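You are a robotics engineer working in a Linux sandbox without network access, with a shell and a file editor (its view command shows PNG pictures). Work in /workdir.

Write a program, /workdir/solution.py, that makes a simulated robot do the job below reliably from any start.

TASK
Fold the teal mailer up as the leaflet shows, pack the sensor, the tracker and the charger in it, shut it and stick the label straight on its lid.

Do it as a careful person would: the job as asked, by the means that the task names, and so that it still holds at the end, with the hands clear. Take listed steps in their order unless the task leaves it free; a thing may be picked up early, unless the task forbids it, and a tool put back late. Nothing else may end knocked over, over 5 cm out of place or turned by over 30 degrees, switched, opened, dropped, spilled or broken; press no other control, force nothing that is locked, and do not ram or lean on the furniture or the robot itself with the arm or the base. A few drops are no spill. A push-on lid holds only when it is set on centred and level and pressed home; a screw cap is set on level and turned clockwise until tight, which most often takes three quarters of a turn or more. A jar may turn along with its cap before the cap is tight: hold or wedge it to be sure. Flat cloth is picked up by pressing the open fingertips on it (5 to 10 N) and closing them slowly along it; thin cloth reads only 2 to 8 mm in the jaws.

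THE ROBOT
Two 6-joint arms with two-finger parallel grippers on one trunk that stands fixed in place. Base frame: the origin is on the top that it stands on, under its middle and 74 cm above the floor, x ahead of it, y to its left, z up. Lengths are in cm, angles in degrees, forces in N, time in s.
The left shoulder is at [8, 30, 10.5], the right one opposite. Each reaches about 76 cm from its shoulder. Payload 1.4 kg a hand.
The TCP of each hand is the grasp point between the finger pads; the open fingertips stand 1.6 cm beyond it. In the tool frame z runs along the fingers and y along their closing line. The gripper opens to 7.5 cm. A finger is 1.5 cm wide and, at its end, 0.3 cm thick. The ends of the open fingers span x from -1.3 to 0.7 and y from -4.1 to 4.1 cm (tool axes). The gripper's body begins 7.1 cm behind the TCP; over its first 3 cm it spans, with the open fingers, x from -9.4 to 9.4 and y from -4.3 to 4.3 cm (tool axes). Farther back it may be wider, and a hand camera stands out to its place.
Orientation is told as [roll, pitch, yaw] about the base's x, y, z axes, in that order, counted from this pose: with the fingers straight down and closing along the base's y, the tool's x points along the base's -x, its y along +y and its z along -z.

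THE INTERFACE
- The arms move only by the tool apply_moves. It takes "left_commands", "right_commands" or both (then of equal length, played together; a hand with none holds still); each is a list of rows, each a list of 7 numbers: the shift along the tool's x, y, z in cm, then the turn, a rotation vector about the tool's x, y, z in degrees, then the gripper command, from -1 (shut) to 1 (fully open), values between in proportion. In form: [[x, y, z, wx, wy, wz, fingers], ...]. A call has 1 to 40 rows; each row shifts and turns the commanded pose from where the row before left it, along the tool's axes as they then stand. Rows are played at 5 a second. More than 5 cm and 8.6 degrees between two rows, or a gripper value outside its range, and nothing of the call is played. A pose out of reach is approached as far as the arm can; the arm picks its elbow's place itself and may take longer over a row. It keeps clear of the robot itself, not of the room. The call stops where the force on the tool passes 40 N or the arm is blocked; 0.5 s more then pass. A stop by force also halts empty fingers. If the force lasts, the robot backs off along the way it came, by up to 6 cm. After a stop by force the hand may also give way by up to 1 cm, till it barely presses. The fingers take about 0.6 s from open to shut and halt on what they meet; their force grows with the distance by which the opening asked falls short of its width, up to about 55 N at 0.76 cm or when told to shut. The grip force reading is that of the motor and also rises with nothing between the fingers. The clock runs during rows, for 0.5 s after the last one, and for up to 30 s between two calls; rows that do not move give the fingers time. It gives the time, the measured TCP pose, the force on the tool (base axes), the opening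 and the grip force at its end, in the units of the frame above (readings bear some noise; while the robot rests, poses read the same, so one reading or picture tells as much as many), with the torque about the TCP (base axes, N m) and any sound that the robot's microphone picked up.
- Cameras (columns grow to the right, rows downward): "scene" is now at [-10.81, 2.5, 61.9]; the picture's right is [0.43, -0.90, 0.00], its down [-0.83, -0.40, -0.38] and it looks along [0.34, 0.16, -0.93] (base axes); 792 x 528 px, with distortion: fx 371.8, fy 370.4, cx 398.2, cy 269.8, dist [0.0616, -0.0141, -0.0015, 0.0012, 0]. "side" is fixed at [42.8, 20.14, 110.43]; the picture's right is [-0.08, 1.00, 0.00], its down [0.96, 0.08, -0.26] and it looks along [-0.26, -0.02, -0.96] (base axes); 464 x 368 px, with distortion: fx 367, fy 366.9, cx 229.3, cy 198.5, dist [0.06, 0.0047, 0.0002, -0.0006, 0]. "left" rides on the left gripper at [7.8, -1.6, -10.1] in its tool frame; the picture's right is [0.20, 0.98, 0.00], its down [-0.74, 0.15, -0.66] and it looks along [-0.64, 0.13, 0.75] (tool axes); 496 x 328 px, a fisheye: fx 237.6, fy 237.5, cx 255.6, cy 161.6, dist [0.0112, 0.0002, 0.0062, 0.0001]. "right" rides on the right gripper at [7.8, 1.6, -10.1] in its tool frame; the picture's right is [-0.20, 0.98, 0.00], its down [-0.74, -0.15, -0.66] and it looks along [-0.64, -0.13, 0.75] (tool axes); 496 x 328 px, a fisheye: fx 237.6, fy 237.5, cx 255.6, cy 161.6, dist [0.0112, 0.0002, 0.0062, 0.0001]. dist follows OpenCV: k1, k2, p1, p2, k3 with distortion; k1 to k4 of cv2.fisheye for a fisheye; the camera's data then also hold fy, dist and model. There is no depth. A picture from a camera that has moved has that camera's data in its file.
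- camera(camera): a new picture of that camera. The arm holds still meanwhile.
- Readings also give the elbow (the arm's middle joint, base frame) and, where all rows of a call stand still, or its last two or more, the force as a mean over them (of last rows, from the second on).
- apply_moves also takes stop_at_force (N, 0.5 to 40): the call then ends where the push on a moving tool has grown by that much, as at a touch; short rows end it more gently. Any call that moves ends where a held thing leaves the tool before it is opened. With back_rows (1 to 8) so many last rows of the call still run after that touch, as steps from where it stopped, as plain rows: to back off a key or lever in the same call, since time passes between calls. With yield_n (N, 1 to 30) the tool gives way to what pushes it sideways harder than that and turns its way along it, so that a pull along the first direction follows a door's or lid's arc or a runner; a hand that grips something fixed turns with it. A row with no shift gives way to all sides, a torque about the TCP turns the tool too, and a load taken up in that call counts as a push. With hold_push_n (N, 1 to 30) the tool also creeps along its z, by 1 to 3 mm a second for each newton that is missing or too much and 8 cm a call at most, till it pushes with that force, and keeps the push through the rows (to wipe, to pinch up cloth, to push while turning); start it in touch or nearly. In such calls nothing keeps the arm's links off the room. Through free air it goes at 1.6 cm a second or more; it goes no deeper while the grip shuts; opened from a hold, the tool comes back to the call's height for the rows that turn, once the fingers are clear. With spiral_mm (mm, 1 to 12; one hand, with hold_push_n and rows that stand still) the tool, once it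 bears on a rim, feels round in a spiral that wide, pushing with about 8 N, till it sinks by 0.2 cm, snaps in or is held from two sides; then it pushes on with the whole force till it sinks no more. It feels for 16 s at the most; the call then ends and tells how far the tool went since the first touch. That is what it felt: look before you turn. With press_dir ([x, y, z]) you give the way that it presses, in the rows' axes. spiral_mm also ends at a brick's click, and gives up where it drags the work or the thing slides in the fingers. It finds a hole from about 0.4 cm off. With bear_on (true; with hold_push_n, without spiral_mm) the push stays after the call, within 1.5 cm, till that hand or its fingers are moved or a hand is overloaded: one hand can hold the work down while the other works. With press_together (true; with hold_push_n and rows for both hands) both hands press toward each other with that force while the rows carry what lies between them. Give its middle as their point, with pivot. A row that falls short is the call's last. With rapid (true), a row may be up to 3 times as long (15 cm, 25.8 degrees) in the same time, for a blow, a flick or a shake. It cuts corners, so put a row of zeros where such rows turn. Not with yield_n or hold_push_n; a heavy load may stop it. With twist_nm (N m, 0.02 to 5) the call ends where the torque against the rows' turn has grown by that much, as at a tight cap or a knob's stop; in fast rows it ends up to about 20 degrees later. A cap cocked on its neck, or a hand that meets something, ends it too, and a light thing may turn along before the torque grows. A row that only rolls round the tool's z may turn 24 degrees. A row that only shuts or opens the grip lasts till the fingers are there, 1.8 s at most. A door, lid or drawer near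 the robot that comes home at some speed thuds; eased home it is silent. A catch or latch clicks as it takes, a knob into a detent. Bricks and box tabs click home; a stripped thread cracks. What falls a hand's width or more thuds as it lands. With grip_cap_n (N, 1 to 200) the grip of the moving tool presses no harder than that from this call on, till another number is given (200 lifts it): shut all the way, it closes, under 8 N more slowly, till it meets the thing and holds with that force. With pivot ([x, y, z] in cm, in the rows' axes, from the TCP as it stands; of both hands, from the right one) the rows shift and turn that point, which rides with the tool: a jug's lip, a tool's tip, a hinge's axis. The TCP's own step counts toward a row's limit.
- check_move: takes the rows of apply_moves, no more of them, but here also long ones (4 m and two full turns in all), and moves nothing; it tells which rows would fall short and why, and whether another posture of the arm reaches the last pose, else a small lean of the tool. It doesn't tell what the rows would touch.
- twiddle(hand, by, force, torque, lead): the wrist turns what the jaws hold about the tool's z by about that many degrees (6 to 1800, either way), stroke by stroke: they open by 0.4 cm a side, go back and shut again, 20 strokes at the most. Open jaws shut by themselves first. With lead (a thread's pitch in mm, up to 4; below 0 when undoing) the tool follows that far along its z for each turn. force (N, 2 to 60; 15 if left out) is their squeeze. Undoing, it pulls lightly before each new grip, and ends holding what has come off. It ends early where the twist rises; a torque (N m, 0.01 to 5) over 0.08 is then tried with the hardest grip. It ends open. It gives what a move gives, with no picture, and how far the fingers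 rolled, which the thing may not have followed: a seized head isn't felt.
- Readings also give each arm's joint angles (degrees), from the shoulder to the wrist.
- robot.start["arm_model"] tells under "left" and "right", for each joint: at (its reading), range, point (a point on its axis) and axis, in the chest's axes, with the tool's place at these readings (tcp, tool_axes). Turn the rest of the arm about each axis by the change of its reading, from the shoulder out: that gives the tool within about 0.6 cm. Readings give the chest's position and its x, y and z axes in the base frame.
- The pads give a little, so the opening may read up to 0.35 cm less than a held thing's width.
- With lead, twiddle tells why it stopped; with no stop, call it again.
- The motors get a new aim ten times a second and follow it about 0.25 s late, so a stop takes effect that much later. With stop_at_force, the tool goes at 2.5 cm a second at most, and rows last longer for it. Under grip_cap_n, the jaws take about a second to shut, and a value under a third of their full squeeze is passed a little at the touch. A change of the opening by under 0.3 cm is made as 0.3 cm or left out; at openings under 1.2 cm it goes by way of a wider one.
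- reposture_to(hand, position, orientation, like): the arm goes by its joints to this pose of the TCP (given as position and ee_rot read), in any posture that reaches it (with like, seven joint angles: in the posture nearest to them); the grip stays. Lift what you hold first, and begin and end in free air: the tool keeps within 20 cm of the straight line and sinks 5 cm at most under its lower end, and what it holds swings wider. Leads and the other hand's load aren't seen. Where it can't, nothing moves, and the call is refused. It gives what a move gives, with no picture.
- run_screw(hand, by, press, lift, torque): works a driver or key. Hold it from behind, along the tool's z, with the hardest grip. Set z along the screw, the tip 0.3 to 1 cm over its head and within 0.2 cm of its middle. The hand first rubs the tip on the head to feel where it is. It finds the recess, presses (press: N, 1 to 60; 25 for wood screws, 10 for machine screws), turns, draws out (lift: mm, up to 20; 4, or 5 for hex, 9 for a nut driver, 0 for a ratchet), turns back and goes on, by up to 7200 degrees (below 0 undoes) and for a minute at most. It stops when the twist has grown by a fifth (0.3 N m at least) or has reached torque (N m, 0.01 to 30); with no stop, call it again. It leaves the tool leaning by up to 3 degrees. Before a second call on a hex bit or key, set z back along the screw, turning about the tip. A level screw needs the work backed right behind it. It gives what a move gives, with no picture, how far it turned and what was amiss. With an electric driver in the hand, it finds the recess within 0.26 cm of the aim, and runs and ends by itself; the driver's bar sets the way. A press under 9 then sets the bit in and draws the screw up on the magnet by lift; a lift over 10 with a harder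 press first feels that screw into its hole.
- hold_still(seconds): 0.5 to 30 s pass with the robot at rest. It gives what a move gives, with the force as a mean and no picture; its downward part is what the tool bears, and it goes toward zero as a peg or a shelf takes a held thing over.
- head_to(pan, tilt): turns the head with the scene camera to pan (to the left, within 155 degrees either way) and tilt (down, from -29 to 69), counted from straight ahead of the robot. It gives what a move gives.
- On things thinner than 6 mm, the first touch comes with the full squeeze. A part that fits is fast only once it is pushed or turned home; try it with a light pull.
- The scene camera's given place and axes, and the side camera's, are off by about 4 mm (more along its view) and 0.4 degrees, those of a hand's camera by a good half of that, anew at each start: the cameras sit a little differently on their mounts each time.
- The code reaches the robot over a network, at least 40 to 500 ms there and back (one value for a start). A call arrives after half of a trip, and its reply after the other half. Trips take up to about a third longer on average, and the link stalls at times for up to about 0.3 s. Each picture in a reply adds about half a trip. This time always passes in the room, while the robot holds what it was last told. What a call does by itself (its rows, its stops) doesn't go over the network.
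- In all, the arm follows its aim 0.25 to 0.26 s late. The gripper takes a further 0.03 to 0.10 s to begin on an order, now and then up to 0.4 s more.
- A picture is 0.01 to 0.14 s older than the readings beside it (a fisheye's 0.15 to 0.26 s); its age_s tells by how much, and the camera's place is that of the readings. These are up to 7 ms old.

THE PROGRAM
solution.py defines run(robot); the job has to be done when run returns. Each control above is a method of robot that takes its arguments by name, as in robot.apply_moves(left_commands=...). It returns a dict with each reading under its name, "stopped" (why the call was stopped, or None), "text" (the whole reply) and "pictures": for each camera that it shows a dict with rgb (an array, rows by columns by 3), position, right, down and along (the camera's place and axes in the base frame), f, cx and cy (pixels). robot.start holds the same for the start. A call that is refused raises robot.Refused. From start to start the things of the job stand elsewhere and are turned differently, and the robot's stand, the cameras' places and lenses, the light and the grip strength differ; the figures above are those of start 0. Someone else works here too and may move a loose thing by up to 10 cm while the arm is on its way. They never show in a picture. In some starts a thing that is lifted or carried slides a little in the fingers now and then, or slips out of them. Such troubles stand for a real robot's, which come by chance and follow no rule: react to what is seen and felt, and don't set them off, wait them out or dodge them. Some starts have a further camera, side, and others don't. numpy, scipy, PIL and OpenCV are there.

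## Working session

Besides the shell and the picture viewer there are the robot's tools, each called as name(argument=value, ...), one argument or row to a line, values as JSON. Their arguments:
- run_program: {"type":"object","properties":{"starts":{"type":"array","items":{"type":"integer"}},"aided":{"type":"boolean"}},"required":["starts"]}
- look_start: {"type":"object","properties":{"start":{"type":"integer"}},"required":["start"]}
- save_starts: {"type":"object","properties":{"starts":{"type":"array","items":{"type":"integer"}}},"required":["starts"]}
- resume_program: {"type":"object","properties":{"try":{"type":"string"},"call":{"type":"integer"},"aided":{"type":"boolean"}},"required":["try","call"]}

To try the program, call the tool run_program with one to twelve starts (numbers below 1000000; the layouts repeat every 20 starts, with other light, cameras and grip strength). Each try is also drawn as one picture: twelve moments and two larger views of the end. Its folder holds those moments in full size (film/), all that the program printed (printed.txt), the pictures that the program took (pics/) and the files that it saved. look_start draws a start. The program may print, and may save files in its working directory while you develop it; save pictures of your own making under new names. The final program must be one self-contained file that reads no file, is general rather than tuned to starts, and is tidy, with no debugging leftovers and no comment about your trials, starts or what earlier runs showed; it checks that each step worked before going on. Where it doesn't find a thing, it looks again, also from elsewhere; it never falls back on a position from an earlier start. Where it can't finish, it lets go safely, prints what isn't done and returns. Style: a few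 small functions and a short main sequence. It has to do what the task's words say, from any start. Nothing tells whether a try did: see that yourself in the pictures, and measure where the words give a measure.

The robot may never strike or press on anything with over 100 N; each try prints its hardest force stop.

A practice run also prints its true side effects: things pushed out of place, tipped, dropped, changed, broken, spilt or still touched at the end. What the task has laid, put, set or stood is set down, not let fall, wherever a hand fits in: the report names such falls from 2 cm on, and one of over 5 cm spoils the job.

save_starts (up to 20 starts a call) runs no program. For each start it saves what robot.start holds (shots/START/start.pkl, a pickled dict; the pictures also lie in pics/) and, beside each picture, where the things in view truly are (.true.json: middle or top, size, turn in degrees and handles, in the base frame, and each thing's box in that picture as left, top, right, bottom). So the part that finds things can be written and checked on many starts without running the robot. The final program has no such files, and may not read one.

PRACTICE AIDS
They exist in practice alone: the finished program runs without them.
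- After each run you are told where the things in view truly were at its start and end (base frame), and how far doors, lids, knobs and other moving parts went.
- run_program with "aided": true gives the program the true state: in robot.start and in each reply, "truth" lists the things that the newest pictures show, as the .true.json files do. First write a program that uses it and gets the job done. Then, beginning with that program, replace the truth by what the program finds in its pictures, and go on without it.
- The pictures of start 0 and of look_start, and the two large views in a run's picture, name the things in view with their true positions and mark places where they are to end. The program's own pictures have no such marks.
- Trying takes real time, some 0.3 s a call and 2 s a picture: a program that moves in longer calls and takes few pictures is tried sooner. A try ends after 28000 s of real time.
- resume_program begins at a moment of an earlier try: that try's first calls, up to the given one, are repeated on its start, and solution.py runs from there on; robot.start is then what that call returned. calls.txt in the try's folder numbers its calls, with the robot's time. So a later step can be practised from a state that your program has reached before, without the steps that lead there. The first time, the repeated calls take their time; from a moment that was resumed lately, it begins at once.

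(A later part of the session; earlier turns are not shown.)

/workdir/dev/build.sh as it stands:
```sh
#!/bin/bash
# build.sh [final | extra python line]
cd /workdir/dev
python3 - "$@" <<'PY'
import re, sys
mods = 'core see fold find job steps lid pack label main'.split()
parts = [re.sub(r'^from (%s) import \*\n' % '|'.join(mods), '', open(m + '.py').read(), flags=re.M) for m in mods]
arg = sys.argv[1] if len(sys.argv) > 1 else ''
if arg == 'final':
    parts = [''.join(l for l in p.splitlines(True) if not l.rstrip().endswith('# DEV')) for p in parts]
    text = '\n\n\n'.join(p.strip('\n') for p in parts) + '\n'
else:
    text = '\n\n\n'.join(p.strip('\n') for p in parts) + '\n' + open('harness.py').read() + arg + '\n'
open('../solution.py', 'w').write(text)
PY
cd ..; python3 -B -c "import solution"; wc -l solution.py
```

```bash
cd /workdir; ls dev; wc -l dev/{core,see,fold,find,job,steps,lid,pack,label,main,harness}.py
```

```text
allv.pkl
build.sh
calib.pkl
core.py
data.py
dbg.py
ed.py
exp.py
f1.py
f2.py
f3.py
f4.py
fd.py
find.py
flat.py
fold.py
g1.py
g2.py
g3.py
g4.py
g5.py
g6.py
geo.py
harness.py
job.py
kin.py
kinjob.py
label.py
lib0.py
lid.py
lv.py
main.py
mj.py
mock.py
montage.py
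mt.py
off.py
old
pack.py
pr.sh
replay.py
see.py
steps.py
sync_exp.py
sysid.py
t1.py
t10.py
t11.py
t12.py
t13.py
t14.py
t15.py
t16.py
t17.py
t18.py
t19.py
t2.py
t20.py
t21.py
t22.py
t23.py
t24.py
t25.py
t26.py
t27.py
t28.py
t29.py
t3.py
t30.py
t4.py
t5.py
t6.py
t7.py
t8.py
t9.py
tc.py
te.py
tj.py
tk.py
tm.py
tr.py
tv.py
u1.py
u2.py
u3.py
u4.py
u5.py
u6.py
u7.py
u8.py
v1.py
v2.py
v3.py
v4.py
  393 dev/core.py
  162 dev/see.py
   73 dev/fold.py
  187 dev/find.py
  121 dev/job.py
  258 dev/steps.py
   86 dev/lid.py
  120 dev/pack.py
  123 dev/label.py
   19 dev/main.py
  200 dev/harness.py
 1742 total
```

```bash
cd /workdir; cat dev/core.py; cat build.sh
```

```text
import re
from contextlib import suppress

import cv2
import numpy as np
from scipy.ndimage import map_coordinates
from scipy.optimize import least_squares
from scipy.spatial import cKDTree
from scipy.spatial.transform import Rotation

X, Y, Z = np.eye(3)
DOWN = np.diag([-1.0, 1.0, -1.0])
TIP = np.array([-0.15, 0.0, 1.6])
JOINTS = [0, 1, 3, 4, 5, 6]
STIFFNESS = np.array([80.0, 80.0, 80.0, 10.0, 10.0, 10.0])
FRICTION = np.radians([0.45, 0.85, 0.95, 0.8, 0.85, 0.8])
SAG = np.radians([0, 0.003, 0.008, 0.04, 0.075, 0.02])
OPEN = 7.5
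HULL = np.array([(x, y * s, z) for s in (-1, 1) for x, y, z in
                 [(9.4, 2.9, -11.3), (9.4, 2.9, -14.1), (-9.4, 4.3, -7.2), (0.8, 4.3, -7.2), (-7.7, 3.3, -19.0)]])
BALLS = np.array([(8.0, 1.7, -12.8, 1.9), (3.4, 1.0, -11.7, 1.7), (-4.3, 0, -12.0, 3.0), (-4.3, 0, -16.3, 3.1),
                  (-6.5, 0, -20.4, 3.8)] + [(x, y, -8.2, 1.7) for x in (-8.5, -4.3, 0.0) for y in (-4.6, 0, 4.6)])
FINGER = np.array([(0, 0, -0.8, 0.9), (-0.7, 0, -2.6, 1.4), (-2.0, 0, -4.5, 2.3)])
LINKS = np.maximum(0, 1 - np.abs(np.r_[4, np.linspace(3, 1, 15), 0][:, None] - np.arange(6)))
UPPER_ARM = 8
MAST = np.array([(0, 0, 0), (-10.8, 0, 62)])


class Stuck(Exception):
    """A step could not be done."""


def unit(v):
    v = np.asarray(v, float)
    return v / np.linalg.norm(v)


def spin(w):
    return cv2.Rodrigues(np.asarray(w, float))[0]


def turn(axis, degrees):
    return spin(unit(axis) * np.radians(degrees))


def turn_of(R):
    return cv2.Rodrigues(R)[0].ravel()


def off_segment(points, a, b):
    share = np.clip(np.sum((points - a) * (b - a), -1) / np.sum((b - a) ** 2, -1), 0, 1)
    return np.linalg.norm(points - a - share[..., None] * (b - a), axis=-1)


def hand(yaw, tilt=0.0, roll=0.0):
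    """Tool axes: heading, fingers tilted toward the heading, then leaned to its left."""
    return turn(Z, yaw) @ turn(X, roll) @ turn(Y, -tilt) @ DOWN


def pointing(along, camera):
    """Tool axes with the fingers along one direction and the camera's side toward another."""
    z = unit(along)
    y = unit(np.cross(z, camera))
    return np.c_[np.cross(y, z), y, z]


class Aim:
    """Where the fingertips should be, with the opening and the force they should exert."""

    def __init__(self, p, R, gap=0.0, force=(0, 0, 0)):
        self.p, self.R, self.gap, self.force = np.asarray(p, float), R, gap, np.asarray(force, float)

    def but(self, by=(0, 0, 0), **changes):
        fields = {"p": self.p + by, "R": self.R, "gap": self.gap, "force": self.force}
        return Aim(**{**fields, **changes})

    def toward(self, other, t):
        R = spin(turn_of(other.R @ self.R.T) * t) @ self.R
        return Aim(self.p + (other.p - self.p) * t, R, self.gap + (other.gap - self.gap) * t,
                   self.force + (other.force - self.force) * t)


class Arm:
    """Kinematics of one arm, with the joint zero errors and the friction of its soft joints."""

    def __init__(self, start, name):
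        model, chest = start["arm_model"][name], np.array([0.0, 0.0, 10.5])
        self.name, self.side = name, 1 if name == "left" else -1
        self.home = np.radians(model["at"])[JOINTS]
        self.limits = np.radians(model["range"])[JOINTS]
        self.points = np.array(model["point"])[JOINTS] + chest
        self.axes = np.array([unit(model["axis"][j]) for j in JOINTS])
        self.crosses = np.cross(np.eye(3), self.axes[:, None])
        self.tool = Rotation.from_matrix(np.array(model["tool_axes"]).T).as_matrix()
        self.tip = np.array(model["tcp"]) + chest + self.tool @ TIP
        self.zero, self.mount, self.base = np.zeros(6), np.zeros(6), np.zeros(3)
        self.trim = np.zeros(6)
        self.way = np.zeros(6)
        self.read(start)
        self.resync()

    def chain(self, q):
        """Fingertip, tool axes, joint places and joint axes for one set of joint angles or a stack of them."""
        R, t, points, axes = np.eye(3), np.zeros(3), [], []
        for point, axis, cross, angle in zip(self.points, self.axes, self.crosses, np.moveaxis(q - self.home, -1, 0)):
            turned = R @ (np.eye(3) + np.multiply.outer(np.sin(angle), cross) + np.multiply.outer(1 - np.cos(angle), cross @ cross))
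            t, R = t + (R - turned) @ point, turned
            points.append(R @ point + t)
            axes.append(R @ axis)
        return R @ self.tip + t, R @ self.tool, np.stack(points, -2), np.stack(axes, -2)

    def forward(self, q):
        p, R, points, axes = self.chain(q)
        return p, R, np.vstack([np.cross(axes, p - points).T, 15 * axes.T])

    def balls(self, q, gap=0.0):
        """Centres and radii of balls that fill the hand and, after these, the arm from its wrist to its foot."""
        p, R, points, _ = self.chain(q)
        held = np.vstack([BALLS * (1, -self.side, 1, 1), FINGER + (0, gap / 2, 0, 0), FINGER - (0, gap / 2, 0, 0)])
        centres = [p[..., None, :] + held[:, :3] @ np.swapaxes(R, -1, -2), LINKS @ points]
        return np.concatenate(centres, -2), np.r_[held[:, 3], np.full(len(LINKS), 4.5)]

    def body(self):
        """Balls that cover the whole arm as it stands, with its foot and plate."""
        centres, radii = self.balls(self.bent(), self.gap)
        return np.vstack([centres, self.points[0] * (1, 1, 0) + [-7 * Y, Z, 7 * Y]]), np.r_[radii, 3, 4.5, 3]

    def clearance(self, q):
        """How far the hand keeps from its own arm and from the mast."""
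        (centres, radii), points = self.balls(q), self.chain(q)[2][..., None, :]
        centres, radii, foot = centres[..., :-len(LINKS), :], radii[:-len(LINKS)], self.points[0]
        gaps = [off_segment(centres, foot - 10 * Z, foot + 5.5 * Z) - 5, off_segment(centres, points[..., 1, :, :], points[..., 2, :, :]) - 4.8,
                off_segment(centres, *MAST) - 3.3, np.linalg.norm(centres + 3 * Z, axis=-1) - 7.5]
        return (np.min(gaps, 0) - radii).min(-1)

    def inverse(self, p, R, q, margin=0.0):
        low, high = (self.limits + self.zero[:, None] + np.radians([margin, -margin])).T
        for _ in range(60):
            at, axes, jacobian = self.forward(q)
            error = np.r_[p - at, 15 * turn_of(R @ axes.T)]
            if np.linalg.norm(error) < 0.005:
                break
            weight = np.array([1, 1, 1, 0.3, 0.3, 0.3])
            free = np.ones(6)
            for _ in range(2):
                J = jacobian * weight[:, None] * free
                step = J.T @ np.linalg.solve(J @ J.T + 0.05 * np.eye(6), error * weight)
                free = free * ~(((q <= low) & (step < 0)) | ((q >= high) & (step > 0)))
            if np.abs(step).max() < 1e-4:
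                break
            q = np.clip(q + step * min(1, 0.3 / np.abs(step).max()), low, high)
        return q, np.linalg.norm(error)

    def read(self, reply):
        self.q = np.radians(reply[self.name + "_joint angles"])[JOINTS]
        R = Rotation.from_euler("xyz", reply[self.name + "_ee_rot"], degrees=True).as_matrix() @ DOWN
        self.told = (np.array(reply[self.name + "_position"]) + R @ TIP, R)
        self.gap = reply[self.name + "_gripper_width"]
        self.force = np.array(reply[self.name + "_ft_force"])  # DEV

    def sag(self, q):
        """How far the weight of the hand bends each joint beyond what its motor reads."""
        _, R, jacobian = self.forward(q)
        return -SAG * (jacobian[2] + np.cross(-11 * R[:, 2], Z) @ jacobian[3:] / 15)

    def bent(self):
        return self.q + self.zero + self.sag(self.q)

    def pose(self):
        p, R, _ = self.forward(self.bent())
        return p + self.base, R

    def solve(self, aim, margin=1.5):
        return self.inverse(aim.p - self.base, aim.R, self.goal, margin)

    def posture(self, aim, margin=3.0):
        """Joint angles for an aim, wherever the arm is now, and by how much they miss it."""
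        seed = self.home.copy()
        seed[0] = self.axes[0, 2] * np.arctan2(*(aim.p - 12 * aim.R[:, 2] - self.points[0])[1::-1])
        seed[5] -= self.axes[5] @ self.tool[:, 2] * turn_of(aim.R.T @ self.forward(seed)[1])[2]
        return self.inverse(aim.p - self.base, aim.R, seed, margin)

    def room(self, aim):
        """The hand's clearance at an aim; there is none if it does not get there or meets the table."""
        q, miss = self.posture(aim)
        return -np.inf if miss > 0.1 or (aim.p + HULL @ aim.R.T)[:, 2].min() < 0.7 else self.clearance(q)

    def reaches(self, aims, room=0.7):
        return all(self.room(aim) > room for aim in aims)

    def swing(self, aim, obstacles):
        """Joint angles on the way to an aim, by three way points that are bred until the path keeps clear."""
        end, gap, tree, dice = self.posture(aim)[0], max(aim.gap, self.gap), cKDTree(obstacles), np.random.default_rng(0)

        def paths(vias, count):
            knots = np.linspace(self.goal, end, 5) + np.pad(vias, ((0, 0), (1, 1), (0, 0)))
            blend = np.maximum(0, 1 - np.abs(np.linspace(0, 4, count + 1)[:, None] - np.arange(5)))
            return np.clip(blend @ knots, *(self.limits + self.zero[:, None] + np.radians([3, -3])).T)

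        def costs(qs):
            centres, radii = self.balls(qs, gap)
            centres, radii = centres[..., :-UPPER_ARM, :] + self.base, radii[:-UPPER_ARM]
            rooms = np.min([tree.query(centres, distance_upper_bound=8)[0], centres[..., 2], centres[..., 0] + 8], 0) - radii
            moved = np.linalg.norm(np.gradient(centres, axis=1), axis=-1)
            crowded = (np.maximum(0, 3.5 - rooms) ** 3 * moved).sum(-1) + 5 * np.maximum(0, 3 - self.clearance(qs)) ** 3 * moved.mean(-1)
            return crowded.sum(1) + 8 * np.linalg.norm(np.diff(qs, axis=1), axis=-1).sum(1)

        high = self.posture(Aim((42, 30 * self.side, 30), hand(0, 40)))[0]
        bulge = (high - np.linspace(self.goal, end, 5)[1:4]) * (0, 1, 1, 1, 1, 0)
        vias = np.multiply.outer(np.linspace(0, 1.2, 7), bulge)
        for spread in np.geomspace(0.25, 0.04, 9):
            best = vias[np.argsort(costs(paths(vias, 32)))[:4]]
            vias = np.vstack([best, np.repeat(best, 9, 0) + dice.normal(0, spread, (36, 3, 6)) * (dice.random((36, 3, 6)) < 0.4)])
        return paths(best[:1], 4 * int(np.degrees(np.abs(end - self.goal).max()) / 24 + 2))[0, 1:]

    def resync(self):
        self.sent, self.goal = self.told, self.bent()
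        self.aim = Aim(*self.pose(), gap=self.aim.gap if hasattr(self, "aim") else OPEN)

    def command(self, aim):
        """The pose to send so that the hand comes to lie at the aim and exerts its force."""
        goal, _ = self.solve(aim)
        self.worst = max(getattr(self, 'worst', 0), self.solve(aim)[1])  # DEV
        self.way = np.clip(self.way + (goal - self.goal) / np.radians(0.15), -1, 1)
        self.goal, self.aim = goal, aim
        load = self.forward(goal)[2][:3].T @ aim.force / 100 / STIFFNESS
        q = goal - self.zero - self.sag(goal) + self.way * FRICTION + self.trim + load
        self.cmd = q  # DEV
        return self.forward(np.clip(q, *(self.limits + np.radians([0.3, -0.3])).T))[:2]

    def row(self, pose, share):
        """The row that takes the command by this share of its way to the pose."""
        (p0, R0), (p1, R1) = self.sent, pose
        R = R0 @ spin(turn_of(R0.T @ R1) * share)
        self.sent = (p0 - R0 @ TIP) * (1 - share) + (p1 - R1 @ TIP) * share + R @ TIP, R
        return row_between((p0, R0), self.sent, self.aim.gap)


def row_between(a, b, gap):
    shift = a[1].T @ (b[0] - b[1] @ TIP - a[0]) + TIP
    return np.r_[shift, np.degrees(turn_of(a[1].T @ b[1])), np.clip(2 * gap / OPEN - 1, -1, 1)].tolist()


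def steps(a, b, stride, swing):
    return int(np.ceil(max(1e-6, np.linalg.norm(a[0] - b[0]) / stride, np.degrees(np.linalg.norm(turn_of(a[1].T @ b[1]))) / swing)))


class Rig:
    """Both arms and their motion."""

    def __init__(self, robot):
        self.robot, self.clicks = robot, 0
        self.arms = self.left, self.right = Arm(robot.start, "left"), Arm(robot.start, "right")

    def obstacles(self):
        """Points that a swinging hand keeps away from."""
        return np.linspace(*MAST, 30)

    def note(self, reply):
        """Take in a reply's readings, and tell why the call was cut short, if it was."""
        self.clicks += str(reply.get("heard")).count("click")
        short = " ".join(f"{name}: {reply[name]}" for name in reply if "out of reach" in name)
        for arm in self.arms:
            arm.read(reply)
            if reply["stopped"] or f"{arm.name} hand" in short:
                arm.resync()
        return reply["stopped"] or short

    def wait(self, seconds):
        self.note(self.robot.hold_still(seconds=seconds))

    def recover(self):
        """After a call that broke off, tell each arm to stay where it stands."""
        reply = self.robot.hold_still(seconds=0.5)
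        for arm in self.arms:
            position, orientation, like = (reply[f"{arm.name}_{reading}"] for reading in ("position", "ee_rot", "joint angles"))
            with suppress(self.robot.Refused):
                self.robot.reposture_to(hand=arm.name, position=position, orientation=orientation, like=like)
            arm.read(reply)
            arm.resync()

    def play(self, ticks):
        """Send the arms through these aims, a row or more for each; tells how many were begun, and what cut it."""
        rows = []
        for count, tick in enumerate(ticks, 1):
            poses = {arm: arm.command(aim) for arm, aim in tick.items()}
            for left in range(max(steps(arm.sent, pose, 4.6, 8.5) for arm, pose in poses.items()), 0, -1):
                rows.append((count, {arm: (arm.row(pose, 1 / left), arm.sent, arm.goal, arm.aim) for arm, pose in poses.items()}))
        for arm in ticks[0]:  # DEV
            if arm.worst > 0.3: print('     ? IK', arm.name, round(arm.worst, 1), np.degrees(arm.goal).round())  # DEV
            arm.worst = 0  # DEV
        for first in range(0, len(rows), 40):
            chunk = rows[first:first + 40]
            try:
                reply = self.robot.apply_moves(**{f"{arm.name}_commands": [row[arm][0] for _, row in chunk] for arm in ticks[0]})
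            except self.robot.Refused as why:
                print('  REFUSED', why, [(a.name, np.round([row[a][0] for _, row in chunk], 2).tolist()) for a in ticks[0]])  # DEV
                self.recover()
                off = [sum(np.linalg.norm(arm.aim.p - state[3].p) for arm, state in states.items()) for _, states in chunk]
                return chunk[np.argmin(off)][0], f"the call broke off: {why}"
            last = re.search(r"row (\d+)", reply["stopped"] or " ".join(reply[name] for name in reply if "out of reach" in name))
            begun, states = chunk[min(int(last[1]), len(chunk)) - 1 if last else -1]
            for arm, state in states.items():
                _, arm.sent, arm.goal, arm.aim = state
            cut = self.note(reply)
            if cut:
                return begun, cut
        return len(ticks), None

    def move(self, paths, speed=15.0, rest=0):
        """Lead each arm through its list of aims, in step with the other, at speed cm/s."""
        paths = {arm: [arm.aim] + (path if isinstance(path, list) else [path]) for arm, path in paths.items()}
        pressing = {arm: arm.aim for arm in self.arms if arm.aim.force.any()}
        ticks = []
        for k in range(1, max(map(len, paths.values()))):
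            legs = {arm: (path[min(k - 1, len(path) - 1)], path[min(k, len(path) - 1)]) for arm, path in paths.items()}
            count = max(steps((a.p, a.R), (b.p, b.R), speed / 5, 7.0) for a, b in legs.values())
            ticks += [{arm: a.toward(b, i / count) for arm, (a, b) in legs.items()} for i in range(1, count + 1)]
        ticks += ticks[-1:] * rest
        for cuts in range(9):
            begun, cut = self.play(ticks)
            if not cut or ("out of reach" in cut and begun == len(ticks)):
                return
            if not re.search("left the tool|out of reach|broke off", cut):
                break
            ticks = [{**pressing, **tick} for tick in ticks[min(begun + cuts // 3, len(ticks) - 1):]]
        raise Stuck(f"the arm was held up ({cut})")

    def travel(self, aims, tolerance=0.5):
        """Swing the arms by their joints to these aims."""
        others = [centres + radii[:, None] * way for centres, radii in (arm.body() for arm in self.arms if arm not in aims) for way in (X, Y, Z, -X, -Y, -Z)]
        swings = {arm: arm.swing(aim, np.vstack([self.obstacles(), *others])) for arm, aim in aims.items()}
        self.move({arm: [Aim(p + arm.base, R, aims[arm].gap) for p, R, _ in map(arm.forward, qs)] for arm, qs in swings.items()}, 20, 1)
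        self.settle(list(aims), tolerance, 2)

    def allows(self, arm, aim):
        """Whether the robot's own guard lets the hand come down to an aim and stray a little about it."""
        strays = [aim.but(by=by) for by in (7 * Z, -0.5 * Z, X, Y, -X, -Y)]
        qs = [*np.linspace(arm.goal, arm.posture(strays[0])[0], 7)[1:-1], *(arm.posture(stray)[0] for stray in strays)]
        poses = [arm.sent] + [arm.forward(q - arm.zero - arm.sag(q))[:2] for q in qs]
        rows = [row_between(a, b, aim.gap) for a, b in zip(poses, poses[1:])]
        short = re.search(r"short: row ([\d, ]+)", self.robot.check_move(**{f"{arm.name}_commands": rows})["text"])
        return not short or int(short[1].split(",")[-1]) <= 5

    def guide(self, arm, aims, speed=8.0, drift=(0, 0, 0)):
        """Go through the aims one by one, making up for the lag, but not where the hand presses hard."""
        for aim in aims:
            self.move({arm: aim.but(by=drift)}, speed)
            lag = aim.p - arm.pose()[0]
            if np.linalg.norm(aim.force) > 7:
                lag -= unit(aim.force) * (unit(aim.force) @ lag)
            drift = np.clip(drift + 0.7 * lag, -2.5, 2.5)
        return drift

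    def settle(self, arms, tolerance=0.2, tries=3):
        """In free air, trim the commands until the joints stand at their goals."""
        for _ in range(tries):
            off = [arm for arm in arms if np.linalg.norm(arm.forward(arm.bent())[0] - arm.forward(arm.goal)[0]) > tolerance]
            if not off:
                return
            for arm in off:
                error = arm.goal - arm.bent()
                short = (error * arm.way > 0) | (np.abs(error) < np.radians(0.15))
                arm.trim = np.clip(arm.trim + np.where(short, error, 0.5 * error), -0.02, 0.02)
                arm.way = np.where(short, arm.way, np.sign(error))
            self.move({arm: arm.aim for arm in off}, rest=1)

    def lift(self, *arms, by=8.0, gap=None):
        """Take the force off and go straight up."""
        loose = {arm: arm.aim.but(force=(0, 0, 0), gap=arm.aim.gap if gap is None else gap) for arm in arms}
        self.move({arm: [aim, aim, aim.but(by=by * Z)] for arm, aim in loose.items()})

    def aside(self, *arms):
        """Take the hands out of the way and out of the picture."""
        for _ in range(3):
            aims = {arm: Aim((33, 34 * arm.side, 13), hand(0, 10), arm.aim.gap) for arm in arms or self.arms}
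            aims = {arm: aim for arm, aim in aims.items() if np.linalg.norm(arm.aim.p - aim.p) > 1}
            if not aims:
                return
            with suppress(Stuck):
                self.travel(aims, np.inf)

    def let_go(self):
        """Set down what a hand carries, loosen the grips and draw back from the work."""
        for arm in self.arms:
            here = Aim(*arm.pose(), arm.aim.gap)
            if arm.gap > arm.aim.gap + 3:
                here = here.but(p=(*here.p[:2], 0.7))
            loose = here.but(gap=min(OPEN, arm.gap + 2))
            back = loose.but(by=-3 * loose.R[:, 2])
            if here.p[2] < 12.5 or arm.aim.force.any():
                with suppress(Stuck):
                    self.move({arm: [here, loose, loose, loose, back, back.but(by=max(2, 10 - back.p[2]) * Z)]}, speed=8)cat: build.sh: No such file or directory
```

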